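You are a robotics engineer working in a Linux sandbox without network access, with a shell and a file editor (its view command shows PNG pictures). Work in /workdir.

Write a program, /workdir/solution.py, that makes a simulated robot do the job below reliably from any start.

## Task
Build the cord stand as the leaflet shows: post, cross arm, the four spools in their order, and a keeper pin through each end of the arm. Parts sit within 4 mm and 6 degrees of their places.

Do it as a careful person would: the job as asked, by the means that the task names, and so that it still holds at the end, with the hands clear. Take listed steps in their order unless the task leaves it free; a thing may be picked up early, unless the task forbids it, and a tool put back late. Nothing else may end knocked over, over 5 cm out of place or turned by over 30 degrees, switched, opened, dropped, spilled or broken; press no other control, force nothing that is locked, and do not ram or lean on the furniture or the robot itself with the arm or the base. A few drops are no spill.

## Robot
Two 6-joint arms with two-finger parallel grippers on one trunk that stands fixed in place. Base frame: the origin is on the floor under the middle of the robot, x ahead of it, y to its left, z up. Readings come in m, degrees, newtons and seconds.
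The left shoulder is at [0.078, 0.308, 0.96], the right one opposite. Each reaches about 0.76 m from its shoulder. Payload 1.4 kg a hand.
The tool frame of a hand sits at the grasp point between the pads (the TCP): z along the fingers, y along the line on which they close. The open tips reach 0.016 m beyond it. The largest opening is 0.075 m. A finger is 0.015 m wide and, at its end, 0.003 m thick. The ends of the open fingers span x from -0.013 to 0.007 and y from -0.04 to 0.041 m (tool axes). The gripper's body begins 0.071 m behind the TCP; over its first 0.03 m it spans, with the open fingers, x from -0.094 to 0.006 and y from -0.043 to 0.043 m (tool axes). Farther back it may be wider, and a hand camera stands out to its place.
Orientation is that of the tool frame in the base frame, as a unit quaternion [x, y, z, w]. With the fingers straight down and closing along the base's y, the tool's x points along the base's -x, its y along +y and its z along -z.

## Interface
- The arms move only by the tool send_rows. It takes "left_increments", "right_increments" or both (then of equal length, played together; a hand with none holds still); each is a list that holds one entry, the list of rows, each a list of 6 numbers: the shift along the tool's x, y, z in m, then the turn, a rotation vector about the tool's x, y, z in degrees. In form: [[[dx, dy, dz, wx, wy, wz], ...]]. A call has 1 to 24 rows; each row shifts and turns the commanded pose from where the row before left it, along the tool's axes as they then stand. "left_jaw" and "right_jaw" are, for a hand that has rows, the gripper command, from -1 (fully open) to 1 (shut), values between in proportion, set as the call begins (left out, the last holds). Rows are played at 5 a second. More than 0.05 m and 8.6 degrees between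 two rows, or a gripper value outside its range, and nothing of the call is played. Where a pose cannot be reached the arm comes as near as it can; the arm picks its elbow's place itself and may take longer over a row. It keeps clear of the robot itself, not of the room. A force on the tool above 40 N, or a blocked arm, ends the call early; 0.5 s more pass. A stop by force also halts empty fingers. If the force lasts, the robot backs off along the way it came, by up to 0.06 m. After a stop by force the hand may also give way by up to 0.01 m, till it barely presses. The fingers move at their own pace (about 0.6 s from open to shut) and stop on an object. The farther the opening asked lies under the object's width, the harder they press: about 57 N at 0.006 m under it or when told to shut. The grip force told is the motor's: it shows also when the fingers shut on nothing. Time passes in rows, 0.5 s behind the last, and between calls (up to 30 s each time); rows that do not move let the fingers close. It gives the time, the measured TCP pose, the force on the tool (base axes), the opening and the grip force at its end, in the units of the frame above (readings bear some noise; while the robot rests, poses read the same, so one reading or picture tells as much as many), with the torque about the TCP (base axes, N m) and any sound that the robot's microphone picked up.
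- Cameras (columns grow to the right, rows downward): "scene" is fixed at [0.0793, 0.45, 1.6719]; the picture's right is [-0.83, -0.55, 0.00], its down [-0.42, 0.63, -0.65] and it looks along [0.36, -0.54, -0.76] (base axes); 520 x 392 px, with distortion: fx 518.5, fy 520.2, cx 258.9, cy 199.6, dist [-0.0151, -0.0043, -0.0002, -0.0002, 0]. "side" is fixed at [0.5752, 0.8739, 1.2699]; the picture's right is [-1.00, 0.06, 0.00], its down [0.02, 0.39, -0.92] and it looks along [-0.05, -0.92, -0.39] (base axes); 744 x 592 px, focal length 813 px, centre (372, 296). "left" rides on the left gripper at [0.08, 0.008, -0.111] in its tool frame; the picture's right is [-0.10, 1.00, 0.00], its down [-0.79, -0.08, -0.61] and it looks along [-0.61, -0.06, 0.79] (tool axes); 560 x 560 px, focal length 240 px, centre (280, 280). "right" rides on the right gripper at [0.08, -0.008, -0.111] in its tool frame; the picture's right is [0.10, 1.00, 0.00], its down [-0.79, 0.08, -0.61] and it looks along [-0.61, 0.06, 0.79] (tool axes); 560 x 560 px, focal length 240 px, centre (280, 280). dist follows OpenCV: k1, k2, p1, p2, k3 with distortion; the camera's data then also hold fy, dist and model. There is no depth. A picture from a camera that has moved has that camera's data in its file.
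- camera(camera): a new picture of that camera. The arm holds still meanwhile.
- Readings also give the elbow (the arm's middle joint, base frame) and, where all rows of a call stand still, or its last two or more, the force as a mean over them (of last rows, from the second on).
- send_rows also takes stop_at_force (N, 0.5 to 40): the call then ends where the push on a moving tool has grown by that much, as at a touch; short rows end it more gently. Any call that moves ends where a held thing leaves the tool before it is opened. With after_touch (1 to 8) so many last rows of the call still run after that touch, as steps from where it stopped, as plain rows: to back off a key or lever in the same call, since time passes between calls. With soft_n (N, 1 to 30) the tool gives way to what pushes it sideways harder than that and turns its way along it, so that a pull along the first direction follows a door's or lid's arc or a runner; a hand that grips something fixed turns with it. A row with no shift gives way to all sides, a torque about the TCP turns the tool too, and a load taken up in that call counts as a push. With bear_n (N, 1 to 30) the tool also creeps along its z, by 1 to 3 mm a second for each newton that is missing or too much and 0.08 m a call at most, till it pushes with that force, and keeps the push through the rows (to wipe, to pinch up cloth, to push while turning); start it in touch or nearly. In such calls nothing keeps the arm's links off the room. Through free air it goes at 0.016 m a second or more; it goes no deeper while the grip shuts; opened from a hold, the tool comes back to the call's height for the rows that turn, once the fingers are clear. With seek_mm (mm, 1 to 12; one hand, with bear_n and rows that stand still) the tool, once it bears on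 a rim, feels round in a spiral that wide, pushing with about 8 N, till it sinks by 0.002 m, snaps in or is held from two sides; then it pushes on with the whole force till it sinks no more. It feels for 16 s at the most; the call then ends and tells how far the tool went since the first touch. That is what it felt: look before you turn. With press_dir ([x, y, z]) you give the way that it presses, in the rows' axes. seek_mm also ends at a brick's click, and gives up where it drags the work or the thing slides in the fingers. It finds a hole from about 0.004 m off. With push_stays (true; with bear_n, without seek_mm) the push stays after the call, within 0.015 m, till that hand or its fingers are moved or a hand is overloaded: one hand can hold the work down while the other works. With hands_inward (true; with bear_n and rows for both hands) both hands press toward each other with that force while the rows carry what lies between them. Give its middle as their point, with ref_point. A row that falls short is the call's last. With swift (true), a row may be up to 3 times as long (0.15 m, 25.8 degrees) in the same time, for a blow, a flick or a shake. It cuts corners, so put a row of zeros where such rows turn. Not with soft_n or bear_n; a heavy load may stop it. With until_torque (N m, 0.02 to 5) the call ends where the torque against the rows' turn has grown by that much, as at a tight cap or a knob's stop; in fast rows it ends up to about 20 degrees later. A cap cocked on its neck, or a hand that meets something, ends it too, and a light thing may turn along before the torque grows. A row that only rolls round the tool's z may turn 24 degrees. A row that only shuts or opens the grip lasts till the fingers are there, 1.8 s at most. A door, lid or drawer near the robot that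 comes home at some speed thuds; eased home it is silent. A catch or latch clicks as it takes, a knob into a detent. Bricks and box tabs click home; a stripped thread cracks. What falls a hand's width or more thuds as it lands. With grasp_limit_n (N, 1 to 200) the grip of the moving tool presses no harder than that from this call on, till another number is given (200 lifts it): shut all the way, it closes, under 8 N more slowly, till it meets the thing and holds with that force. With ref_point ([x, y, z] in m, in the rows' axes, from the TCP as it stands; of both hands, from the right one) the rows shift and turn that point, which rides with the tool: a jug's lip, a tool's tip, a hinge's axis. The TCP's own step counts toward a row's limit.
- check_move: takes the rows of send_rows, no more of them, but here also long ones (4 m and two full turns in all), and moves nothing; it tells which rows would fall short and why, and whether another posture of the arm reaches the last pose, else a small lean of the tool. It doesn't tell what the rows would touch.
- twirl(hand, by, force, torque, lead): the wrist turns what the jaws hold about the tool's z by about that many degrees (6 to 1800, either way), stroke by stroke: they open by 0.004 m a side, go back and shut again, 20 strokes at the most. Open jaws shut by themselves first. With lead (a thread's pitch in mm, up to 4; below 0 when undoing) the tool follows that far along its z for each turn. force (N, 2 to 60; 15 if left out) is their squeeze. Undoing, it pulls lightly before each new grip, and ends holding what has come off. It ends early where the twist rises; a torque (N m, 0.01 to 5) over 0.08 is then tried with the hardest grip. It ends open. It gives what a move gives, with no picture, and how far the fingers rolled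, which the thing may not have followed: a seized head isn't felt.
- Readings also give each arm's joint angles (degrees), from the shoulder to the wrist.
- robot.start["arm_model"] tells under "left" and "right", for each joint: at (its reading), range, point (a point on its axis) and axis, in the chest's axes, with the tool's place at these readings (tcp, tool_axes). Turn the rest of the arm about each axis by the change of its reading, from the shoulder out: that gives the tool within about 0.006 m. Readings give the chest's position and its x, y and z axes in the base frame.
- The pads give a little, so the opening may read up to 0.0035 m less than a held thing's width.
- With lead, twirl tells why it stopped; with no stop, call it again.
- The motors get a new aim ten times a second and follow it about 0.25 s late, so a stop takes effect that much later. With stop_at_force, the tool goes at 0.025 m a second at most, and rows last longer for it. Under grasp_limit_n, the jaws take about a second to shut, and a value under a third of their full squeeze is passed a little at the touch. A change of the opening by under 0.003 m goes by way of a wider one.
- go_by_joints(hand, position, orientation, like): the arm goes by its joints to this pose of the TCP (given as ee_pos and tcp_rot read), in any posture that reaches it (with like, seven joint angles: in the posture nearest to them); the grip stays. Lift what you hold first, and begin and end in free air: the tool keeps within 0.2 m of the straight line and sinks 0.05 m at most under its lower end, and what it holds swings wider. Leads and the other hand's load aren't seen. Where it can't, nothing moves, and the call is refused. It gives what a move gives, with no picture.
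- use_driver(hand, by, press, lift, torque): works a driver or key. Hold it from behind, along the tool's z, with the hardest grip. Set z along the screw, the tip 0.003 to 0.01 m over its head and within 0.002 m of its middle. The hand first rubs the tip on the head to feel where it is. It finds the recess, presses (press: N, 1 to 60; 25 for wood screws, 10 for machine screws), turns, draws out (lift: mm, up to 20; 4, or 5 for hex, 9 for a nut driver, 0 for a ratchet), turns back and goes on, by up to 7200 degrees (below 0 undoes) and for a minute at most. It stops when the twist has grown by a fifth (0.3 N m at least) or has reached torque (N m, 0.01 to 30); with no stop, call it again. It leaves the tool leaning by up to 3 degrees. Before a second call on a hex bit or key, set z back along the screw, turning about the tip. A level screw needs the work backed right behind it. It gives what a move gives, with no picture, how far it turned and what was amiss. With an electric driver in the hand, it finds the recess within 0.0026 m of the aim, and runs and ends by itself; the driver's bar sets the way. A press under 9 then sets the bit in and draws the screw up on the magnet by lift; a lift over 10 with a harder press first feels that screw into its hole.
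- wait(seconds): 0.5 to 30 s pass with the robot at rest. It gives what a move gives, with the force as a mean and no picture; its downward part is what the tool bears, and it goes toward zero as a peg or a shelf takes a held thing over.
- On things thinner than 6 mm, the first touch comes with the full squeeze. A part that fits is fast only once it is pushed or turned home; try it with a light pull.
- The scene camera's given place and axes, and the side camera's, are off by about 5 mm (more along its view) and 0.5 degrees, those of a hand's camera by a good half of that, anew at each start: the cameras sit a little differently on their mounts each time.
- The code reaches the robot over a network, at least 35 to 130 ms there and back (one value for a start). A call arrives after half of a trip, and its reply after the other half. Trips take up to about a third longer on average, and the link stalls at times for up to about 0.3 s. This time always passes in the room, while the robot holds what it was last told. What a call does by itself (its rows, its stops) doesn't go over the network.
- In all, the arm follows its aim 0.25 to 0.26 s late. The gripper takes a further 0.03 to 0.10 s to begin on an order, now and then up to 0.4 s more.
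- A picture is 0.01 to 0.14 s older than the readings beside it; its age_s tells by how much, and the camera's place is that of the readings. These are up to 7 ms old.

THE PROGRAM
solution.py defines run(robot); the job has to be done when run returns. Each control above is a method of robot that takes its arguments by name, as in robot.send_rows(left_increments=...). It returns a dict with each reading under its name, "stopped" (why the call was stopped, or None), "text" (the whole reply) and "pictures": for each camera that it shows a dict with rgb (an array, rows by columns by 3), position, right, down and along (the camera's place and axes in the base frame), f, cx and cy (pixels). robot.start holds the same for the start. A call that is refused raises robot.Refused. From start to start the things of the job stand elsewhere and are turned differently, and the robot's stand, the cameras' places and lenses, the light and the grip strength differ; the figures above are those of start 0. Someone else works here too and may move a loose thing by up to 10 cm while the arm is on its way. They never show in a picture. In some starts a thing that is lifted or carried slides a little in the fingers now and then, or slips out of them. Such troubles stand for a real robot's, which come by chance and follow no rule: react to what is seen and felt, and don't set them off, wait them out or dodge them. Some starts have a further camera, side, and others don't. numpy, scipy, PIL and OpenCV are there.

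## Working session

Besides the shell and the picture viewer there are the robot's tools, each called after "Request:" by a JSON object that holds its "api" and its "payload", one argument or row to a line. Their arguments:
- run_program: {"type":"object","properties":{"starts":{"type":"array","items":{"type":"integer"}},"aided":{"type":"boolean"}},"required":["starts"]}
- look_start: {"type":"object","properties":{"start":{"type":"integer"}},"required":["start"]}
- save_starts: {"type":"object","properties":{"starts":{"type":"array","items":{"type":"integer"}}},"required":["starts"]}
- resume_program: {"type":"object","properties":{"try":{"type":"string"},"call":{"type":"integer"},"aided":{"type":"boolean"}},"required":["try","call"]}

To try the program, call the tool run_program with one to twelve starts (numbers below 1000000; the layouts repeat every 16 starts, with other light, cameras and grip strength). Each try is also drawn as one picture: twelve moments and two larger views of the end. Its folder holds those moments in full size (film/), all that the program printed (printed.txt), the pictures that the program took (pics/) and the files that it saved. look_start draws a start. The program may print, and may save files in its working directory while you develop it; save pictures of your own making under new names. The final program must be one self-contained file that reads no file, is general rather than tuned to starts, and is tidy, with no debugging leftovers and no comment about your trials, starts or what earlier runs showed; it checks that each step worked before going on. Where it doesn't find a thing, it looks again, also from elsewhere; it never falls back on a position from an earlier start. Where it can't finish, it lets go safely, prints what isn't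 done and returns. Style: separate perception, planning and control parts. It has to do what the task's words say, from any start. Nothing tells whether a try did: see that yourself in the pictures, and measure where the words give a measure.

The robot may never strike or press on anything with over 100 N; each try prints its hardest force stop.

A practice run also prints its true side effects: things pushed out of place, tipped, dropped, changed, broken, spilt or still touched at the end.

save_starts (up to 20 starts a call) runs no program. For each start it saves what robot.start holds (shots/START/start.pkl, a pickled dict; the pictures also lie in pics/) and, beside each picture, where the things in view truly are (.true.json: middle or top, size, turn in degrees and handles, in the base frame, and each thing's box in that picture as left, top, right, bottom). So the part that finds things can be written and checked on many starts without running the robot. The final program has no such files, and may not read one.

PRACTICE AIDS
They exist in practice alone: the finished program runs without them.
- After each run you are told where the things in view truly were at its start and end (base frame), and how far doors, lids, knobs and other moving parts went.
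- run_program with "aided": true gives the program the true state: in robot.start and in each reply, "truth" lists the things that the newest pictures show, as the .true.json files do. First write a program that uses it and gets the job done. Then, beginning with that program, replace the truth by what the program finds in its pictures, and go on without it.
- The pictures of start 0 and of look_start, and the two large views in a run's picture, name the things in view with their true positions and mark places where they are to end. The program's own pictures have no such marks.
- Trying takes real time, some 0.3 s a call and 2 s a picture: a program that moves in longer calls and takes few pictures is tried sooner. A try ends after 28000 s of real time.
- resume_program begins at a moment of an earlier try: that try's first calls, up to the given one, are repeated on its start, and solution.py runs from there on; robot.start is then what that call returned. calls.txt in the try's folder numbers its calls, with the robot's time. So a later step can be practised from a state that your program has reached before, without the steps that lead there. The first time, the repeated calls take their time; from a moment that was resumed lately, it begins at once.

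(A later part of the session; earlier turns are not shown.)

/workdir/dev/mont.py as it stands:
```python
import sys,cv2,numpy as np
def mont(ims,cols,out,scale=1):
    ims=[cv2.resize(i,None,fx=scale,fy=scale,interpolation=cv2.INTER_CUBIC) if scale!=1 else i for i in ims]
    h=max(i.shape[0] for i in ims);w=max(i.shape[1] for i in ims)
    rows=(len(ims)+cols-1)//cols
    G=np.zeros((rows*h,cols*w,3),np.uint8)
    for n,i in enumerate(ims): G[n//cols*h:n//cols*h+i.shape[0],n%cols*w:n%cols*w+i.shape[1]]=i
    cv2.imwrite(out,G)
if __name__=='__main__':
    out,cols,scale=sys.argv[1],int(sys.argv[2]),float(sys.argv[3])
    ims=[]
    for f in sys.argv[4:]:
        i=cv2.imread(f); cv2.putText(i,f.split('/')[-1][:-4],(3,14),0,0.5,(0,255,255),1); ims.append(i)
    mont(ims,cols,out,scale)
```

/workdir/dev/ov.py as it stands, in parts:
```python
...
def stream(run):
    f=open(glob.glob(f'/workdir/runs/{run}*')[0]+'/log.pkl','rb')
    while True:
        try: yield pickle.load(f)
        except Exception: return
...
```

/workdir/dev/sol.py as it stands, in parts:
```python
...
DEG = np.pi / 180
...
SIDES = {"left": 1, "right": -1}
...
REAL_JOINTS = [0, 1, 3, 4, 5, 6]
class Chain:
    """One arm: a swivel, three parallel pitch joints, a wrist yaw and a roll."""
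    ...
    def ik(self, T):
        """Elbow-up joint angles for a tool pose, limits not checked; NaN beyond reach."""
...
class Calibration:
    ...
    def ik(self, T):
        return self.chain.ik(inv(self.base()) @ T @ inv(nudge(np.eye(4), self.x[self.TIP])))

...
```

View /workdir/runs/011_start50/film.png

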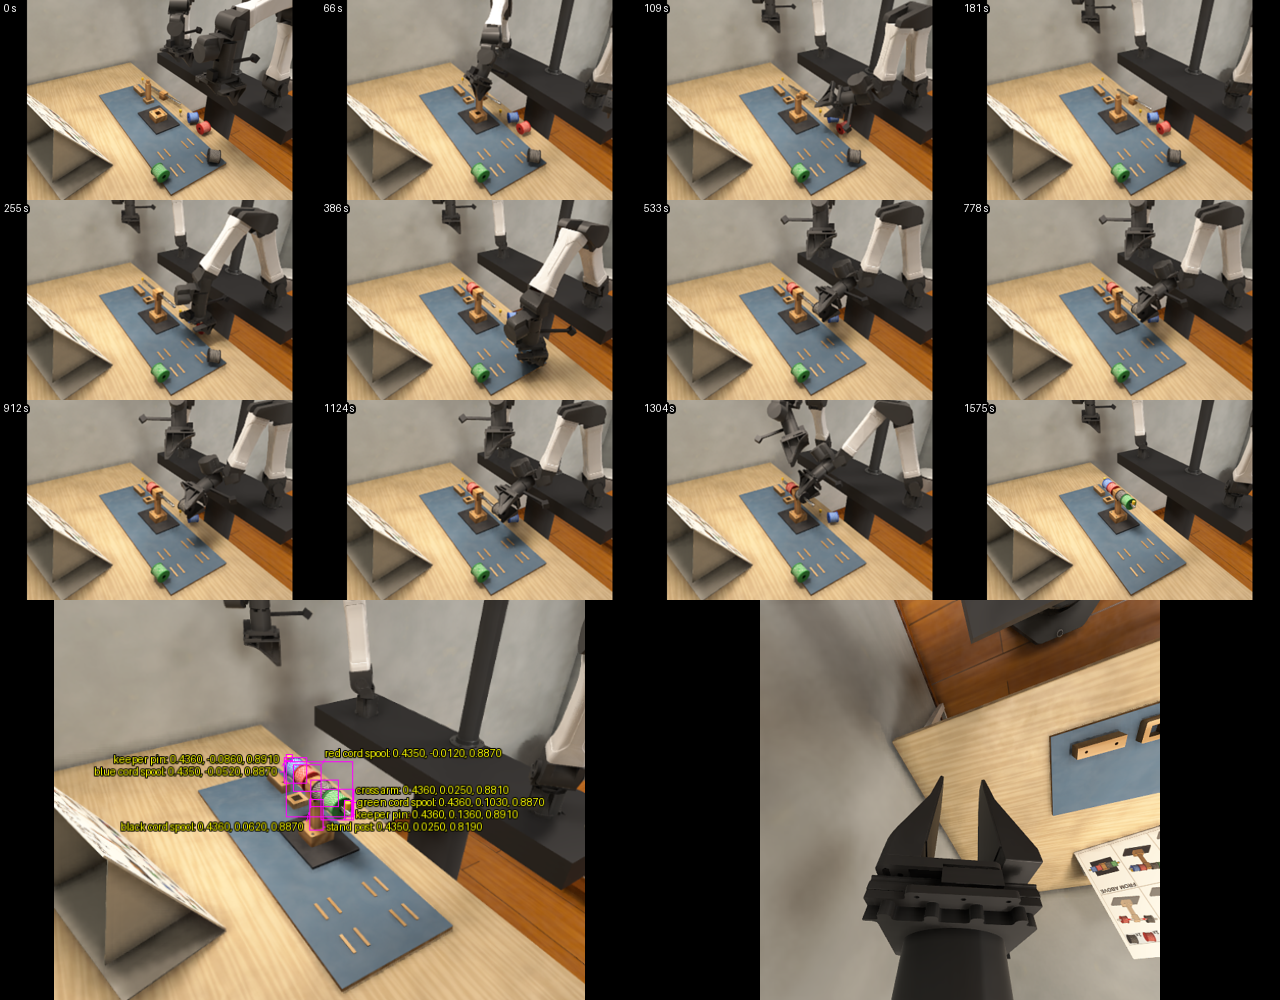

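```bash
cd /workdir; cat src/h_arm.py; cat src/e_world.py; cat dev/snap.py
```

```text
# ============================================================================
# CONTROL
# ============================================================================

class Arm:
    """Drives one arm. Its joints are soft and stick, so the command leads them by their friction."""

    # Per joint: a constant, and a part that grows with the torque of the arm's weight.
    FRICTION = np.array([[0.44, 0.30, 0.57, 0.53, 0.65, 0.59], [0, 0.15, 0.08, 0.46, 0.25, 0]]) * DEG
    DROOP = np.array([[0, 0.04, -0.15, -0.07, 0.02, 0], [0, -0.05, 0, -0.26, -0.67, -0.45]]) * DEG
    STIFFNESS = np.array([80.0, 80, 80, 10, 10, 10])
    STILL = np.array([0.04, 0.04, 0.05, 0.09, 0.11, 0.2]) * DEG
    FAST, SLOW = 0.030, 0.008

    def __init__(self, robot, body, bodies):
        self.robot, self.body, self.bodies = robot, body, bodies
        self.learned, self.command = np.zeros((2, 6)), None

    def _lead(self, q):
        """How far the command has to lead each joint when that turns backward, and forward."""
        torque = self.body.chain.weight_torque(q)
        friction = self.FRICTION[0] + self.FRICTION[1] * np.abs(torque)
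        return self.DROOP[0] + self.DROOP[1] * torque + np.outer([-1, 1], friction) + self.learned

    def _read(self, reply):
        for body in self.bodies.values():
            body.read(reply)

    def _anchor(self):
        """Rows count from the commanded pose, so set that to a known one where the arm stands."""
        T = self.body.chain.fk(self.body.motors + self._lead(self.body.q).mean(0))
        try:
            self._read(self.robot.go_by_joints(hand=self.body.side, position=T[:3, 3].tolist(),
                                               orientation=Rotation.from_matrix(T[:3, :3]).as_quat().tolist()))
        except self.robot.Refused:
            pass
        self.command = T

    def _send(self, poses, **options):
        """Command these poses one after another; Trouble if the robot stops or falls short."""
        side, rows, last = self.body.side, [], self.command
        for T in poses:
            x = gap(last, T)
            count = int(max(norm(x[:3]) / 0.047, norm(x[3:]) / (8.2 * DEG))) + 1
            between = nudge(last, np.linspace(0, 1, count + 1)[:, None] * x)
            rows += (gap(between[:-1], between[1:]) / np.repeat([1, DEG], 3)).tolist()
            last = T
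        for first in range(0, len(rows), 24):
            self.command = None
            reply = self.robot.send_rows(**{side + "_increments": [rows[first:first + 24]]}, **options)
            self._read(reply)
            if "commanded pose is now the measured one" in f"{reply['stopped']} {reply['text']}":
                self.command = self.body.chain.fk(self.body.motors)
                raise Blocked(f"the {side} arm was blocked")
            if reply["stopped"] or "out of reach" in reply["text"]:
                raise Trouble(f"the {side} arm was stopped: {reply['stopped'] or 'out of reach'}")
        self.command = last

    def follow(self, path, pace=FAST, push=None, touching=False):
        """Go through true joint angles at a pace (m a row). push = (force, point in the tool frame)."""
        body = self.body
        if self.command is None:
            self._anchor()
        path = np.vstack([body.q, path])
        if np.isnan(path).any():
            raise Trouble("a pose is out of reach")
        steps = gap(body.chain.fk(path[:-1]), body.chain.fk(path[1:]))
        length = np.r_[0, np.cumsum(np.maximum(norm(steps[:, :3]), 0.28 * norm(steps[:, 3:])) + 1e-9)]
        marks = np.linspace(0, length[-1], int(length[-1] / pace) + 2)[1:]
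        at, way, commands = body.q.copy(), np.zeros(6), []
        for q in np.stack([np.interp(marks, length, column) for column in path.T], 1):
            moves = np.abs(q - at) > self.STILL
            way[moves], at[moves] = np.sign(q - at)[moves], q[moves]
            aim = at - body.model.bend(body.torque(at), np.where(way == 0, body.slack, way))
            torque = -body.load_torque(at)
            if push is not None:
                torque += push[0] @ body.chain.jacobian(at, push[1])[:3]
            lead = self._lead(at)
            middle = aim + lead.mean(0) + torque / self.STIFFNESS
            commands.append(middle + way * (lead[1] - lead[0]) / 2)
        before = body.motors
        self._send(body.chain.fk(np.array(commands + commands[-1:] * 3 + [middle])))
        if not touching and push is None:
            self._learn(aim - body.motors, way, np.abs(body.motors - before) < self.STILL)

    def _learn(self, short, way, stuck):
        """Adapt the lead to how far each joint fell short of its aim."""
        gain = np.where(stuck, 0.8, np.where(np.abs(short) > 0.4 * DEG, 0.5, 0.2))
        change = np.array([way < 0, way > 0]) * gain * np.clip(short, -0.7 * DEG, 0.7 * DEG)
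        self.learned = np.clip(0.93 * self.learned + change, -0.9 * DEG, 0.9 * DEG)

    def straight(self, T, pace=SLOW, **options):
        self.follow(self.body.model.ik(line(self.body.tool.T, T)[1:]), pace, **options)

    def reach(self, T, within, point=ORIGIN, free=ORIGIN, tries=4):
        """Go straight to a pose and correct till a point of the tool is there. Along free, less care is taken."""
        for _ in range(tries):
            miss = apply(self.body.tool.T, point) - apply(T, point)
            miss -= 0.7 * free * (miss @ free)
            if norm(miss) < within and norm(gap(self.body.tool.T, T)[3:]) < 1.2 * DEG:
                return
            self.straight(T)

    def jaws(self, opening, force=200):
        """Open the fingers so far, or shut them for 0."""
        if self.command is None:
            self._anchor()
        jaw = float(np.clip(1 - 2 * opening / WIDEST, -1, 1))
        self._send([self.command] * 4, **{self.body.side + "_jaw": jaw}, grasp_limit_n=force)


# ----------------------------------------------------------------------------
# What is known: the robot's own body, and the things on the table
# ----------------------------------------------------------------------------

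class Calibration:
    """A Kalman filter for the difference between an arm's motors and its true joints and tool."""

    BASE, TIP, OFFSET, SAG, PLAY, LOCAL = (slice(k, k + 6) for k in range(0, 36, 6))
    LOCAL_SIGMA = np.array([0.06, 0.06, 0.08, 0.14, 0.12, 0.12]) * DEG

    def __init__(self, chain):
        self.chain = chain
        self.x = np.zeros(36)
        self.x[self.PLAY] = -0.12 * DEG
        self.P = block_diag(spread(12, 12, 12, 0.4, 0.5, 0.5), spread(0.7, 0.7, 0.7, 0.3, 0.3, 0.3),
                            np.diag((np.array([1.0, 1.0, 1.0, 3.0, 3.0, 2.5]) * DEG) ** 2),
                            np.diag((np.array([0.01, 0.1, 0.15, 0.7, 0.8, 0.5]) * DEG) ** 2),
                            np.eye(6) * (0.1 * DEG) ** 2, np.diag(self.LOCAL_SIGMA ** 2))

    def bend(self, torque, slack):
        """True joint angles less motor angles."""
        x = self.x
        return x[self.OFFSET] + x[self.SAG] * torque + x[self.PLAY] * slack + x[self.LOCAL]

    def base(self):
        return nudge(pose(p=self.chain.base), self.x[self.BASE]) @ pose(p=-self.chain.base)

    def frames(self, q):
        """True poses of the links and the tool at true joint angles."""
        base = self.base()
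        *links, tool = (base @ T for T in self.chain.frames(q))
        return [*links, nudge(tool, self.x[self.TIP])]

    def fk(self, q):
        return self.frames(q)[3]

    def ik(self, T):
        return self.chain.ik(inv(self.base()) @ T @ inv(nudge(np.eye(4), self.x[self.TIP])))

    def margin(self, q):
        return np.minimum(self.chain.margin(q), self.chain.margin(q - self.x[self.OFFSET]))

    def sensitivity(self, q, torque, slack):
        """The tool's motion, in its own axes, per unit of each unknown."""
        tool = self.chain.fk(q)
        joints = block_diag(tool[:3, :3].T, tool[:3, :3].T) @ self.chain.jacobian(q)
        return np.hstack([adjoint(inv(tool) @ pose(p=self.chain.base)), np.eye(6),
                          joints, joints * torque, joints * slack, joints])

    def travel(self, angle):
        """What was learned only for the last posture fades as the joints move away from it."""
        keep = np.ones(36)
        keep[self.LOCAL] = np.exp(-angle / (25 * DEG))
        self.x *= keep
        self.P *= np.outer(keep, keep)
        self.P[self.LOCAL, self.LOCAL] += np.diag((1 - keep[self.LOCAL] ** 2) * self.LOCAL_SIGMA ** 2)

    def absorb(self, H, before, after, change):
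        """Take in a fit that moved the tool by change and shrank its covariance from before to after."""
        gain = self.P @ H.T @ np.linalg.inv(before)
        self.x += gain @ change
        self.P -= gain @ (before - after) @ gain.T


class Body:
    """One arm as it truly stands: joints, tool, fingers, camera and what it holds."""

    READING_NOISE = spread(0.15, 0.15, 0.15, 0.04, 0.04, 0.04)
    GEAR_PLAY = 0.15 * DEG

    def __init__(self, start, side):
        self.side = side
        self.chain = Chain(start, side)
        self.model = Calibration(self.chain)
        self.mount, self.mount_cov = MOUNTS[side], spread(2, 2, 3.5, 0.25, 0.25, 0.25)
        self.mount_pictures, self.held = 0, None
        self.motors, self.slack = None, np.zeros(6)
        self.read(start)

    def read(self, reply):
        """Take in a reading; the TCP's place refines the rounded joint angles."""
        motors = np.array(reply[self.side + "_joint angles"])[REAL_JOINTS] * DEG
        J = self.chain.jacobian(motors)[:3]
        miss = np.array(reply[self.side + "_ee_pos"]) - self.chain.fk(motors)[:3, 3]
        motors += J.T @ np.linalg.solve(J @ J.T + 0.12 ** 2 * np.eye(3), miss)
        if self.motors is not None:
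            change = motors - self.motors
            self.slack = np.clip(self.slack + change * (np.abs(change) > 0.11 * DEG) / self.GEAR_PLAY, -1, 1)
            self.model.travel(np.maximum(np.abs(change) - 0.11 * DEG, 0).sum())
        self.motors, self.opening = motors, reply[self.side + "_grip_width"]
        self.force = np.array(reply[self.side + "_wrist_force"])
        self.place()

    def load_torque(self, q):
        """Torque of the held part's weight about each joint."""
        if self.held is None:
            return np.zeros(6)
        return -9.81 * self.held.kind.mass * self.chain.jacobian(q, apply(self.held.T, self.held.shape.centre))[2]

    def torque(self, q):
        return self.chain.weight_torque(q) + self.load_torque(q)

    def place(self):
        """Make new nodes for the present posture; earlier views keep the old ones."""
        torque = self.torque(self.motors)
        self.q = self.motors + self.model.bend(torque, self.slack)
        self.H = self.model.sensitivity(self.q, torque, self.slack)
        *links, tool = self.model.frames(self.q)
        self.tool = Node(tool, cov=self.H @ self.model.P @ self.H.T + self.READING_NOISE)
        self.eye = Node(self.mount, self.tool, cov=self.mount_cov)
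        self.fingers = [Node(shift(y=k * self.opening / 2), self.tool, FINGER_SHAPES[k]) for k in (1, -1)]
        self.links = [Node(T, None, shape) for T, shape in zip(links, LINKS)]
        self.palm, self.camera = Node(np.eye(4), self.tool, PALM), Node(np.eye(4), self.tool, CAMERA)
        if self.held is not None:
            self.held.parent = self.tool

    def pieces(self):
        return self.fingers + self.links + [self.palm, self.camera]

    def berth(self, q):
        """The room that the other arm must leave to this one in a posture."""
        return [Node(T, None, shape) for T, shape in zip(self.model.frames(q), BERTHS)]


class Rest:
    """A way in which a part can lie, and the patch by which it then shows from above."""

    def __init__(self, R, anchor, sway, height, length, width, stuffs):
        self.T = pose(R) @ pose(p=-np.array(anchor) * MM)
        self.sway = np.array(sway) * DEG
        self.height, self.length, self.width, self.stuffs = height * MM, length * MM, width * MM, stuffs


class Kind:
    """A sort of part: its shape, mass, the turns that leave it the same, and the ways it lies.

    The first few of these ways are steady enough to leave the part in on purpose.
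    """

    def __init__(self, name, shape, mass, twins, rests, steady=2):
        self.name, self.shape, self.mass, self.twins = name, shape, mass, twins
        self.rests, self.steady = rests, steady
        self.round = len(twins) > 4


class Part(Node):
    """A part of the kit. It is lost (place unknown), loose, held or built into the seat it was brought to."""

    def __init__(self, name, kind):
        super().__init__(np.eye(4), None, kind.shape, None)
        self.name, self.kind, self.state = name, kind, "lost"
        self.seat = None

    def centre(self):
        return apply(self.world(), self.shape.centre)


ON_SIDE = spin(1, np.pi / 2)
AROUND = turn(2, np.arange(0, 360, 10))


def post_kind():
    return Kind("post", post_shape(), 0.04, turn(2, [0, 90, 180, 270]),
                [Rest(ON_SIDE, (0, 0, 62), (4, 4), 14, 100, 16, [WOOD]),
                 Rest(np.eye(3), (0, 0, 62), (0.3, 0.3), 62, 16, 16, [WOOD])])


def arm_kind():
    rests = [Rest(spin(0, roll * DEG), (0, 0, ROD_HEIGHT), (4, 12), height, 236, 8, [STEEL, WOOD])
             for roll, height in ((0, 26), (90, 17), (180, 11))]
    return Kind("arm", arm_shape(), 0.12, turn(2, [0, 180]), rests)


def spool_kind(colour):
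    stuffs = [colour, colour + CORD]
    return Kind("spool", spool_shape(colour), 0.04, np.vstack([AROUND, AROUND @ turn(0, 180)]),
                [Rest(ON_SIDE, ORIGIN, (9, 0.1), 24, 34, 34, stuffs),
                 Rest(np.eye(3), ORIGIN, (5, 5), 20, 34, 34, stuffs)])


def pin_kind():
    return Kind("pin", pin_shape(), 0.005, AROUND,
                [Rest(ON_SIDE, ORIGIN, (5, 0.1), 6.4, 9, 9, [YELLOW]),
                 Rest(np.eye(3), ORIGIN, (1, 1), PIN_TIP, 9, 9, [YELLOW]),
                 Rest(spin(0, np.pi), ORIGIN, (1, 1), HEAD_HALF, 9, 9, [YELLOW])], steady=1)


class World:
    """The things on the table. The board's pose, once found, anchors the world frame."""

    CELL = 2 * MM
    AREA = np.array([[-0.28, -0.64], [0.36, 0.64]])

    def __init__(self):
        self.board = Node(np.eye(4), None, board_shape())
        self.table = Node(np.eye(4), self.board, table_shape())
        self.foot = Node(pose(p=np.array(FOOT_ON_BOARD) * MM), self.board, foot_shape(),
                         spread(2, 2, 0.05, 0.02, 0.02, 1))
        self.post, self.arm = Part("post", post_kind()), Part("cross arm", arm_kind())
        self.spools = [Part(name + " spool", spool_kind(colour)) for name, colour
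                       in (("red", RED), ("black", BLACK), ("blue", BLUE), ("green", GREEN))]
        pin = pin_kind()
        self.pins = [Part("keeper pin", pin), Part("keeper pin", pin)]
        self.parts = [self.post, self.arm, *self.spools, *self.pins]
        self.leaflet = None
        self.cells = np.dstack(np.meshgrid(*[np.arange(a, b, self.CELL) for a, b in self.AREA.T], indexing="ij"))
        self.chart()

    def chart(self):
        """Map the height and material of whatever a part can lie on, in the board's frame."""
        far, T = 50.0, self.board.world()
        rays = unit(at_height(self.cells.reshape(-1, 2), -far)) @ T[:3, :3].T
        depth, stuff, _ = cast(self.furniture(), apply(T, far * EZ), rays)
        self.heights = (far + depth * (rays @ T[:3, 2])).reshape(self.cells.shape[:2])
        self.stuffs = stuff.reshape(self.cells.shape[:2])

    def ground(self, points):
        """Height of the surface under world points."""
        T = self.board.T
        index = np.round((((points - T[:3, 3]) @ T[:3, :2]) - self.AREA[0]) / self.CELL).astype(int)
        index = np.clip(index, 0, np.array(self.heights.shape) - 1)
        return T[2, 3] + self.heights[index[..., 0], index[..., 1]]

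    def set_down(self, T, shape):
        """The poses T, raised or lowered until the shape just touches the surface."""
        points = apply(T, shape.probes)
        return moved(T, (self.ground(points) - points[..., 2]).max(-1)[..., None] * EZ)

    def furniture(self):
        return [self.table, self.board, self.foot]

    def with_state(self, *states):
        return [part for part in self.parts if part.state in states]

    def things(self, *but):
        """Everything whose place is known."""
        return [thing for thing in self.furniture() + self.with_state("loose", "held", "built") if thing not in but]

    def sockets(self, part):
        """Poses in which the board holds such a part upright."""
        places = {"post": [HOLDER_ON_BOARD], "pin": [(-75.1, y, PIN_TIP + 1) for y in (-225.2, -280.2)]}
        return [self.board.T @ pose(p=np.array(p) * MM) for p in places.get(part.kind.name, ())]
import sys; sys.path.insert(0,'/workdir/dev')
from sol import *
import ov
from mont import mont
np.set_printoptions(precision=2,suppress=True,linewidth=200)
SHAPES=[FINGER_SHAPES[1],FINGER_SHAPES[-1],*LINKS,PALM,CAMERA]
class Log:
    def __init__(s,run):
        s.pics,s.snaps,n={}, [],0
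        for a,b,c in ov.stream(run):
            if a=='camera': n+=1; s.pics[n]=dict(c['pictures'][b['camera']],name=b['camera'],truth=c.get('truth'))
            elif a=='snap': c['n']=b; s.snaps.append(c)
        s.W=World()
    def load(s,d):
        W=s.W; W.board.T=d['board']; W.foot.T,W.foot.cov=d['foot'][1:]
        for p,(state,Tw,T,cov) in zip(W.parts,d['parts']):
            p.state,p.T,p.cov=state,T,cov; p.parent=None if np.allclose(Tw,T) else Node(Tw@inv(T))
        V=[]
        for n,eye,t0,robot in d['views']:
            pic=dict(s.pics[n],rgb=cv2.imdecode(s.pics[n]['rgb'],1)); v=View(pic,Node(eye),[Node(T,None,SHAPES[k]) for T,k in robot]); v.tones+=t0-v.tones[0,0]; v.number=n; V.append(v)
        return W,V,W.parts[d['part']]
    def get(s,n,name,k=0): return s.load([d for d in s.snaps if d['n']==n and name in s.W.parts[d['part']].name][k])
def picture(view,sets,at,r,size=560,label=''):
    c=view.project(at)[0]; sc=size/(2*r)
    M=np.array([[sc,0,size/2-c[0]*sc],[0,sc,size/2-c[1]*sc]]); im=cv2.warpAffine(np.uint8(np.clip(view.rgb,0,255))[...,::-1].copy(),M,(size,size),flags=cv2.INTER_CUBIC)
    f=lambda p: np.int32((np.clip(p,-999,2000)*sc+M[:,2])*16)
    for e in sets:
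        if e.view is view:
            for a,b,t,x in zip(view.project(apply(e.thing.world(),e.points))[0],e.found,e.trust,e.residuals()):
                col=(0,255,0) if t>.2 and abs(x)<1 else (0,0,255) if t>.2 else (255,0,255)
                if t>.2 and abs(x)>=1: cv2.line(im,f(a),f(b),col,1,cv2.LINE_AA,4)
                cv2.circle(im,f(a),14,col,-1,cv2.LINE_AA,4)
    cv2.putText(im,f'{view.number} {label}',(4,16),0,.55,(0,255,255),1); return im
def edges(view,things,scene):
    S=[Edges(view,t,scene) for t in things]
    for e in S: e.search(np.ones(len(e.points)))
    return S
def pair(L,n,name,k=-1):
    """both views with the holder's tool as a shared node"""
    W,V,p=L.get(n,name,k); own=V[0]; tool=Node(own.robot[-1].T,cov=spread(2,2,2,.5,.5,.5))
    own.eye.hang_on(tool); F=own.robot[-3:-1]
    for f in F+[own.robot[-1]]: f.hang_on(tool)
    if p.state=='held': p.hang_on(tool)
    if len(V)>1: V[1].robot[:2]=F; V[1].eye.cov=spread(2,2,2,.5,.5,.5)
    return W,V,p,tool,F
```

```bash
cd /workdir; grep -E "TROUBLE|RESULT|fetch|deliver|reach|text|REFUSED|forestall|FOOT|END|watcher True False|watcher False" runs/011_start43/notes.txt | cut -c1-200
```

```text
[ 18   33s p08] fetch post right True 0.2 width 22.0 0.0 0.0
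[ 28   72s p10] deliver post ('right', True, np.float64(0.0))
[ 37   91s p12]       reach 4 calls, miss [0.2 0.7 0.6] [0.  0.1 0.1]
[ 42   93s p16] FOOT 0.53 468.18 (np.float64(0.7239746428068693), np.float64(447.7946957797296)) [-0.1 -5.7 -0.   0.   0.   0. ]
[ 42   93s p16] FOOT 0.53 468.18 (np.float64(0.6998275722238423), np.float64(447.1451626601708)) [-0.1 -5.9 -0.  -0.   0.   0. ]
[ 47  100s p18] FOOT 0.51 468.1 (np.float64(0.5951263476516613), np.float64(456.35176466608533)) [-0.3 -2.7 -0.  -0.  -0.  -0. ]
[ 47  100s p18] FOOT 0.51 468.1 (np.float64(0.7088706293285225), np.float64(446.9366886111322)) [-0.1 -5.9 -0.  -0.   0.   0. ]
[ 51  105s p20] FOOT 0.51 491.0 (np.float64(0.5349353876774658), np.float64(479.0273362232472)) [-0.2 -2.7 -0.   0.  -0.   0. ]
[ 51  105s p20] FOOT 0.51 491.0 (np.float64(0.6460320764695366), np.float64(469.5366733271428)) [-0.2 -5.9 -0.  -0.   0.   0. ]
[ 51  105s p20] RESULT post [-0.3  0.2  0.  -0.2  0.1  0.1]
[ 51  105s p20] fetch cross arm right True 1.81 width 12.0 0.0 0.16
[ 62  128s p22]       reach 4 calls, miss [ 0.1 -1.1 -0.3] [-0.1  0.  -0.1]
[ 64  133s p22] deliver cross arm ('right', True, np.float64(0.3))
[ 99  178s p38] RESULT cross arm [ 0.9  0.1  1.  -0.4 -0.1  0.1]
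[ 99  178s p38] fetch red spool right True 0.08 width 44.0 0.0 0.0
[111  204s p40]       reach 4 calls, miss [1.  0.1 0.5] [-0.1  0.1 -0.1]
[113  208s p40] deliver red spool ('right', True, np.float64(0.0))
[114  214s p40] watcher True False
[119  225s p41]       reach 4 calls, miss [-0.1 -0.3 -1. ] [ 0.1 -0.1  0.1]
[136  251s p46] RESULT red spool [-1.   0.   0.4 -0.4  0.5  0. ]
[136  251s p46] fetch black spool left True 0.25 width 44.0 0.0 0.0
[144  271s p47]       reach 4 calls, miss [ 2.1 -0.5  1.6] [ 0.   0.3 -0.1]
[145  271s p48] FOOT 0.55 318.01 (np.float64(0.5413192911700813), np.float64(312.42129295963844)) [-0.  -1.5 -0.   0.   0.  -0. ]
[145  271s p48] FOOT 0.55 318.01 (np.float64(0.5412927927252792), np.float64(312.3824223794741)) [-0.  -1.6 -0.   0.   0.  -0. ]
[148  278s p48] deliver black spool ('left', True, np.float64(0.0))
[152  293s p49] FOOT 0.42 219.64 (np.float64(0.9190431770805707), np.float64(197.75944369595268)) [ 0.1 -9.9  0.   0.  -0.  -0. ]
[153  293s p50] FOOT 0.54 611.75 (np.float64(0.8053983461983335), np.float64(597.3847868823536)) [-0.2  9.3  0.   0.   0.  -0.5]
[180  328s p62] RESULT black spool [1.4 0.5 1.1 0.2 0.1 0. ]
[180  328s p62] fetch blue spool left True 0.28 width 44.0 0.0 0.11
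[191  355s p64] deliver blue spool ('left', True, np.float64(0.1))
[216  395s p74] RESULT blue spool [-1.9  0.1  0.8  0.5 -0.8 -0. ]
[216  395s p74] fetch green spool left True 0.17 width 44.0 0.0 0.0
[227  420s p76] deliver green spool ('left', True, np.float64(0.0))
[231  433s p77] FOOT 0.43 215.87 (np.float64(0.9554387910331699), np.float64(193.84691040185066)) [ 0.  -8.7  0.   0.  -0.  -0. ]
[245  451s p83] FOOT 0.49 671.61 (np.float64(0.6168757596612398), np.float64(694.1690272307122)) [-0.1  3.8  0.   0.   0.   0. ]
[245  451s p83] FOOT 0.49 671.61 (np.float64(0.6188130843079961), np.float64(694.2156266503694)) [-0.   3.9  0.   0.   0.   0. ]
[249  456s p85] FOOT 0.55 513.72 (np.float64(0.7628730444978259), np.float64(523.7082623209491)) [ 0.2  2.  -0.  -0.   0.   0.1]
[250  456s p86] RESULT green spool [ 1.7 -0.3  0.5 -0.4  0.1 -0. ]
[250  456s p86] fetch keeper pin right True 0.04 width 12.8 0.0 0.04
[258  483s p88] TROUBLE the keeper pin lies otherwise than planned
[258  483s p88] fetch keeper pin right True 0.14 width 12.8 0.0 0.14
[262  495s p90] TROUBLE the right camera's picture could not be placed
[262  495s p90] fetch keeper pin right True 0.14 width 12.8 0.0 0.14
[267  505s p93] TROUBLE the right camera's picture could not be placed
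[267  505s p93] fetch keeper pin right True 0.14 width 12.8 0.0 0.14
[273  516s p96] TROUBLE the right camera's picture could not be placed
[273  516s p96] fetch keeper pin right True 0.14 width 12.8 0.0 0.14
[279  528s p99] TROUBLE the right camera's picture could not be placed
[279  528s p99] fetch keeper pin right True 0.14 width 12.8 0.0 0.14
[284  538s p102] TROUBLE the right camera's picture could not be placed
[284  538s p102] fetch keeper pin right True 0.14 width 12.8 0.0 0.14
[290  550s p105] TROUBLE the right camera's picture could not be placed
[290  550s p105] fetch keeper pin right True 0.14 width 12.8 0.0 0.14
[300  571s p107] deliver keeper pin ('right', True, np.float64(0.0))
[311  595s p109]       reach 6 calls, miss [ 1.6 -0.3  1.6] [-0.3  0.1  0.3]
[321  604s p115] TROUBLE the keeper pin has slid in the fingers
[322  606s p115] deliver keeper pin ('right', True, np.float64(0.0))
[339  638s p121] TROUBLE the keeper pin has slid in the fingers
[340  639s p121] deliver keeper pin None
[347  652s p123] fetch keeper pin right True 0.1 width 12.8 0.0 0.1
[359  692s p125] deliver keeper pin ('right', True, np.float64(0.0))
[378  725s p133] RESULT right keeper pin [ 0.3 -0.4  0.3  2.   0.2  0. ]
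[378  725s p133] fetch keeper pin right False 11.93 width 3.7 0.0 1.58
[389  755s p135]       reach 4 calls, miss [4.5 0.1 2.7] [-0.7 -0.1  0.3]
[393  761s p136] TROUBLE the fingers missed the keeper pin
[393  761s p136] fetch keeper pin right False 9.4 width 3.7 0.0 0.0
[402  781s p138] deliver keeper pin ('right', np.False_, np.float64(4.8))
[411  802s p140] fetch keeper pin left True 4.52 width 12.8 3.77 0.0
[420  827s p141]       reach 4 calls, miss [ 1.7 -0.5  1.6] [-0.3  0.  -0.2]
[425  834s p142]       reach 4 calls, miss [0.5 0.3 1. ] [ 0.  -0.1  0.1]
[427  839s p142] deliver keeper pin ('left', True, np.float64(0.0))
[437  862s p144]       reach 5 calls, miss [-0.1  0.   0.6] [-0.   0.1  0.1]
[447  871s p150] RESULT left keeper pin [-0.2 -1.2 -0.   2.9 -0.2 -0. ]
[455  896s p152] END cpu 148.68
```

```bash
cd /workdir; cat > dev/calls.py <<'E'
import sys; sys.path.insert(0,'/workdir/dev')
from sol import *
import ov
np.set_printoptions(precision=1,suppress=True,linewidth=220)
run,a,b=sys.argv[1],int(sys.argv[2]),int(sys.argv[3])
k=0; cmd=None
for n,kw,rep in ov.stream(run):
    if n=='start': ch={s:Chain(rep,s) for s in SIDES}; continue
    if n=='command': cmd=(kw,rep); continue
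    if n in('snap','overlay'): continue
    k+=1
    if a<=k<=b and n!='camera':
        s=cmd[0] if n=='send_rows' else kw['hand']
        q=np.array(rep[s+'_joint angles'])[REAL_JOINTS]
        print(k,n,s,'q',q,'F',np.array(rep[s+'_wrist_force']))
        if n=='send_rows':
            poses=cmd[1][1]; print('     cmd-q',ch[s].ik(poses[-2])/DEG-q, 'last',ch[s].ik(poses[-1])/DEG-q,'learned',cmd[1][2].ravel()/DEG)
        print('     ',[l for l in rep['text'].splitlines() if not l.startswith(('left_','right_','clock','chest'))])
print(ch['left'].limits/DEG)
E
python dev/calls.py runs/011_start50 166 200 | cut -c1-330
```

```text
Traceback (most recent call last):
  File "/workdir/dev/calls.py", line 7, in <module>
    for n,kw,rep in ov.stream(run):
                    ~~~~~~~~~^^^^^
  File "/workdir/dev/ov.py", line 6, in stream
    f=open(glob.glob(f'/workdir/runs/{run}*')[0]+'/log.pkl','rb')
           ~~~~~~~~~~~~~~~~~~~~~~~~~~~~~~~~~~^^^
IndexError: list index out of range
```

```bash
cd /workdir; python dev/calls.py 011_start50 166 200 | cut -c1-330
```

```text
166 send_rows right q [-31.6  12.1  92.4  71.4  90.2 -13.2] F [ 0.2  0.  -1.6]
     cmd-q [-5.2 -2.3 -6.1 14.7  4.   6.1] last [-4.7 -1.2 -5.2 14.2  3.3  5.6] learned [ 0.1 -0.   0.   0.4  0.   0.   0.1  0.1  0.1  0.2  0.1 -0.2]
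      ["right joints allow a turn about the tool's z of: [130.0, -110.0]"]
167 send_rows right q [-36.2  10.7  87.3  85.7  93.6  -7.7] F [ 0.4 -0.2  0.3]
     cmd-q [-0.6 -0.9 -1.   0.4  0.6  0.6] last [-0.1  0.2 -0.1 -0.1 -0.1  0.1] learned [ 0.1 -0.   0.   0.4  0.   0.   0.1  0.1  0.1  0.2  0.1 -0.2]
      ["right joints allow a turn about the tool's z of: [130.0, -110.0]"]
168 send_rows left q [ -5.1  24.9 111.5  45.6  83.4 -41. ] F [ 1.1 -0.7  1. ]
     cmd-q [ 1.2  2.8 -3.6 -0.6  2.3 -2.1] last [ 1.7  1.6 -4.8 -0.1  1.7 -1.8] learned [ 0.3  0.5 -0.7  0.2  0.2  0.2  0.4  0.4 -0.   0.2  0.  -0.3]
      ["left joints allow a turn about the tool's z of: [70.0, -170.0]"]
169 send_rows left q [ -4.9  24.9 111.7  45.   83.5 -41.1] F [ 0.7  0.3 -0.6]
     cmd-q [ 1.   2.8 -3.8 -0.   2.2 -2. ] last [ 1.5  1.6 -5.   0.5  1.6 -1.7] learned [ 0.3  0.5 -0.7  0.2  0.2  0.2  0.4  0.4 -0.   0.2  0.  -0.3]
      ["left joints allow a turn about the tool's z of: [70.0, -170.0]"]
170 send_rows left q [ -4.9  24.9 111.7  45.   83.4 -41.1] F [ 0.   0.  -0.9]
     cmd-q [ 1.5  1.6 -5.   0.5  1.7 -1.7] last [ 1.5  1.6 -5.   0.5  1.7 -1.7] learned [ 0.7  0.5 -0.7  0.4  0.2 -0.2  0.3  0.7 -0.4  0.1  0.4 -0.3]
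      ["left joints allow a turn about the tool's z of: [70.0, -170.0]"]
172 send_rows left q [ -4.6  29.  112.9  38.3  85.2 -41.4] F [ 0.  -0.7  1. ]
     cmd-q [ 2.   3.2 -5.1  0.5  0.8 -1.8] last [ 1.7  1.8 -4.1  1.   0.  -1.2] learned [ 0.7  0.5 -0.7  0.4  0.2 -0.2  0.3  0.7 -0.4  0.1  0.4 -0.3]
      ["left joints allow a turn about the tool's z of: [70.0, -170.0]"]
173 send_rows left q [ -4.1  29.5 112.9  38.4  83.7 -41.4] F [ 0.2 -0.3 -0.9]
     cmd-q [ 1.8  2.9 -5.3  1.3  0.8 -2.1] last [ 1.4  1.4 -4.2  1.   1.5 -1.4] learned [ 0.6  0.4 -0.9  0.7  0.1 -0.5  0.7  0.9 -0.3  0.1  0.3 -0.2]
      ["left joints allow a turn about the tool's z of: [70.0, -170.0]"]
174 send_rows left q [ -4.1  29.5 113.   38.5  83.8 -41.6] F [ 1.8  0.8 -0.9]
     cmd-q [ 2.1  2.9 -5.4  1.7  2.1 -2.3] last [ 1.5  1.4 -4.3  1.1  1.5 -1.4] learned [ 0.6  0.4 -0.9  0.7  0.5 -0.9  0.9  0.9 -0.3  0.6  0.3 -0.2]
      ["left joints allow a turn about the tool's z of: [70.0, -170.0]"]
175 send_rows left q [ -4.1  29.5 113.   38.9  84.1 -41.6] F [-0.5 -0.2 -0.7]
     cmd-q [ 2.1  2.9 -5.4  1.5  2.3 -2.3] last [ 1.5  1.4 -4.3  0.8  1.5 -1.4] learned [ 0.5  0.4 -0.9  0.6  0.4 -0.9  0.9  0.9 -0.3  0.9  0.8 -0.2]
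      ["left joints allow a turn about the tool's z of: [70.0, -170.0]"]
177 send_rows left q [ -4.1  24.2 109.8  45.9  84.7 -33. ] F [ 1.1  0.  -0.3]
     cmd-q [ 1.9  1.2 -5.   1.2  2.4 -0.7] last [ 1.2  2.7 -3.9  0.5  1.5 -1.6] learned [ 0.5  0.3 -0.9  0.6  0.4 -0.9  0.9  0.9 -0.3  0.8  0.9 -0.2]
      ["left joints allow a turn about the tool's z of: [80.0, -160.0]"]
179 send_rows left q [ -5.7  30.3 103.4  50.4  86.6 -34.1] F [-0.2 -0.7 -0.7]
     cmd-q [ 1.2  3.2 -5.8  1.6  2.5 -1.8] last [ 1.8  1.8 -4.6  0.9  1.6 -1. ] learned [ 0.5  0.7 -0.9  0.5  0.4 -0.8  0.9  0.8 -0.3  0.7  0.9 -0.5]
      ["left joints allow a turn about the tool's z of: [80.0, -160.0]"]
181 send_rows left q [ -4.9  34.1 105.7  43.8  86.7 -34. ] F [ 0.   0.5 -0.6]
     cmd-q [ 2.   3.1 -5.5  0.7  2.4 -1.8] last [ 1.5  1.6 -4.4  1.4  1.5 -1. ] learned [ 0.8  0.6 -0.9  0.5  0.4 -0.8  0.8  0.9 -0.2  0.8  0.9 -0.5]
      ["left joints allow a turn about the tool's z of: [80.0, -160.0]"]
182 send_rows left q [ -4.9  34.1 106.2  44.   86.6 -34. ] F [-0.1  0.8  0. ]
     cmd-q [ 2.   3.1 -6.   1.9  2.5 -1.8] last [ 1.5  1.6 -4.8  1.3  1.6 -1. ] learned [ 0.7  0.6 -0.9  0.8  0.3 -0.9  0.9  0.9 -0.2  0.7  0.9 -0.5]
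      ["left joints allow a turn about the tool's z of: [80.0, -160.0]"]
183 send_rows left q [ -5.   34.3 105.8  44.2  86.7 -34. ] F [ 1.1 -0.2 -0.6]
     cmd-q [ 2.1  2.9 -5.6  1.9  2.4 -1.8] last [ 1.6  1.4 -4.4  1.2  1.5 -0.9] learned [ 0.7  0.5 -0.9  0.8  0.3 -0.9  0.9  0.9 -0.2  0.9  0.9 -0.4]
      ["left joints allow a turn about the tool's z of: [80.0, -160.0]"]
184 send_rows left q [ -4.8  34.3 106.2  44.3  86.8 -34. ] F [0.5 0.2 0.7]
     cmd-q [ 1.9  2.9 -6.   1.8  2.3 -1.8] last [ 1.4  1.4 -4.8  1.1  1.4 -0.9] learned [ 0.6  0.5 -0.9  0.7  0.3 -0.9  0.9  0.9 -0.2  0.9  0.9 -0.4]
      ["left joints allow a turn about the tool's z of: [80.0, -160.0]"]
186 send_rows left q [ -4.3  36.7 107.6  39.6  86.8 -31.2] F [1.2 0.4 0. ]
     cmd-q [ 1.9  3.  -5.5  0.8  2.4 -0.8] last [ 1.3  1.5 -4.4  1.5  1.4 -1.7] learned [ 0.6  0.5 -0.9  0.7  0.3 -0.9  0.9  0.9 -0.2  0.9  0.9 -0.4]
      ["left joints allow a turn about the tool's z of: [80.0, -160.0]"]
187 send_rows left q [ -4.3  36.8 107.8  39.8  86.9 -31.6] F [ 0.8  0.  -0.1]
     cmd-q [ 1.9  2.9 -5.7  2.   2.3 -2.2] last [ 1.3  1.4 -4.6  1.4  1.3 -1.5] learned [ 0.5  0.4 -0.9  0.9  0.3 -0.8  0.9  0.9 -0.2  0.8  0.9 -0.7]
      ["left joints allow a turn about the tool's z of: [80.0, -160.0]"]
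188 send_rows left q [ -4.4  36.8 108.1  39.8  86.9 -31.7] F [ 1.2 -0.3 -1.2]
     cmd-q [ 2.   2.9 -6.   2.1  2.3 -2.1] last [ 1.4  1.4 -4.9  1.5  1.3 -1.4] learned [ 0.5  0.4 -0.9  0.8  0.2 -0.9  0.9  0.9 -0.2  0.9  0.9 -0.6]
      ["left joints allow a turn about the tool's z of: [80.0, -160.0]"]
189 send_rows left q [ -4.3  36.8 108.4  39.9  87.  -31.7] F [ 0.3  0.6 -0.4]
     cmd-q [ 1.9  2.9 -6.3  2.   2.2 -2.1] last [ 1.3  1.4 -5.2  1.3  1.2 -1.4] learned [ 0.5  0.4 -0.9  0.8  0.2 -0.9  0.9  0.9 -0.1  0.9  0.9 -0.6]
      ["left joints allow a turn about the tool's z of: [80.0, -160.0]"]
190 send_rows left q [ -4.4  36.8 108.4  39.8  86.9 -31.7] F [1.3 0.5 0. ]
     cmd-q [ 1.4  1.4 -5.2  1.4  1.3 -1.4] last [ 1.4  1.4 -5.2  1.4  1.3 -1.4] learned [ 0.4  0.3 -0.9  0.7  0.2 -0.9  0.9  0.9 -0.1  0.9  0.9 -0.6]
      ["left joints allow a turn about the tool's z of: [80.0, -160.0]"]
191 send_rows left q [ -4.8  28.9 109.3  48.3  86.6 -31.4] F [-0.6  0.6  0.5]
     cmd-q [ 1.1  0.7 -5.6  1.7  0.9 -1. ] last [ 1.1  2.2 -4.4  1.   0.9 -1. ] learned [ 0.4  0.3 -0.9  0.7  0.2 -0.9  0.9  0.9 -0.1  0.9  0.9 -0.6]
      ["left joints allow a turn about the tool's z of: [90.0, -160.0]"]
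192 send_rows left q [ 30.9  17.2 154.5 -52.5 121.3 -73.7] F [-0.9  0.5 -0.2]
     cmd-q [-0.5  4.3 -1.2 -6.4 -1.6 -5.2] last [-1.2  3.1 -2.3 -5.3 -2.6 -4.4] learned [ 0.4  0.3 -0.9  0.7  0.2 -0.9  0.9  0.9 -0.1  0.9  0.9 -0.6]
      ["left joints allow a turn about the tool's z of: [40.0, -200.0]"]
193 send_rows right q [ 33.2  23.5  65.9  69.5  86.9 -80.3] F [-2.8 -0.8 -0.6]
     cmd-q [ 15.2   3.8  -5.6  -4.8  -1.3 -16.5] last [ 14.7   2.4  -4.7  -4.   -0.6 -16. ] learned [ 0.   0.   0.   0.4  0.   0.   0.1  0.1  0.1  0.1  0.  -0.2]
      ["right joints allow a turn about the tool's z of: [210.0, -30.0]"]
194 send_rows right q [ 47.8  26.4  60.9  65.8  85.7 -96. ] F [-0.7 -0.6 -0.9]
     cmd-q [ 0.6  0.9 -0.6 -1.1 -0.1 -0.8] last [ 0.1 -0.5  0.3 -0.3  0.6 -0.3] learned [ 0.   0.   0.   0.4  0.   0.   0.1  0.1  0.1  0.1  0.  -0.2]
      ["right joints allow a turn about the tool's z of: [70.0, -20.0]"]
197 send_rows left q [ 33.6  20.  151.5 -52.9 122.7 -77.8] F [ 0.5 -0.3 -1.7]
     cmd-q [-0.5  3.6 -2.7 -5.1 -2.3 -5.1] last [-0.9  2.3 -1.8 -3.8 -1.4 -4.3] learned [ 0.4  0.3 -0.8  0.3  0.2 -0.9  0.5  0.9 -0.5  0.8  0.5 -0.5]
      ["left joints allow a turn about the tool's z of: [40.0, -200.0]"]
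198 send_rows left q [ 33.3  20.  151.  -52.9 122.7 -78. ] F [ 0.8 -0.3 -1. ]
     cmd-q [-1.2  3.6 -2.3 -5.5 -2.7 -4.9] last [-0.9  2.2 -1.3 -4.1 -1.6 -4.1] learned [ 0.4  0.3 -0.9 -0.  -0.2 -0.9  0.1  0.9 -0.4  0.8  0.5 -0.5]
      ["left joints allow a turn about the tool's z of: [40.0, -200.0]"]
199 send_rows left q [ 33.1  20.  151.  -53.4 122.7 -78. ] F [ 0.7 -0.5 -1.4]
     cmd-q [-1.4  3.6 -2.3 -5.6 -3.2 -4.9] last [-0.9  2.2 -1.3 -3.9 -1.9 -4.1] learned [ 0.   0.3 -0.9 -0.6 -0.7 -0.9  0.1  0.9 -0.4  0.7  0.4 -0.5]
      ["left joints allow a turn about the tool's z of: [40.0, -200.0]"]
200 send_rows left q [ 32.9  20.  151.  -53.4 122.7 -78. ] F [ 1.1  0.1 -1.8]
     cmd-q [-1.5  3.6 -2.3 -5.9 -3.4 -4.9] last [-0.9  2.2 -1.3 -4.1 -2.  -4. ] learned [-0.3  0.3 -0.9 -0.9 -0.9 -0.9  0.1  0.9 -0.4  0.7  0.4 -0.4]
      ["left joints allow a turn about the tool's z of: [40.0, -200.0]"]
[[-148.  173.]
 [ -88.  118.]
 [   2.  175.]
 [ -88.   88.]
 [   2.  178.]
 [-118.  118.]]
```

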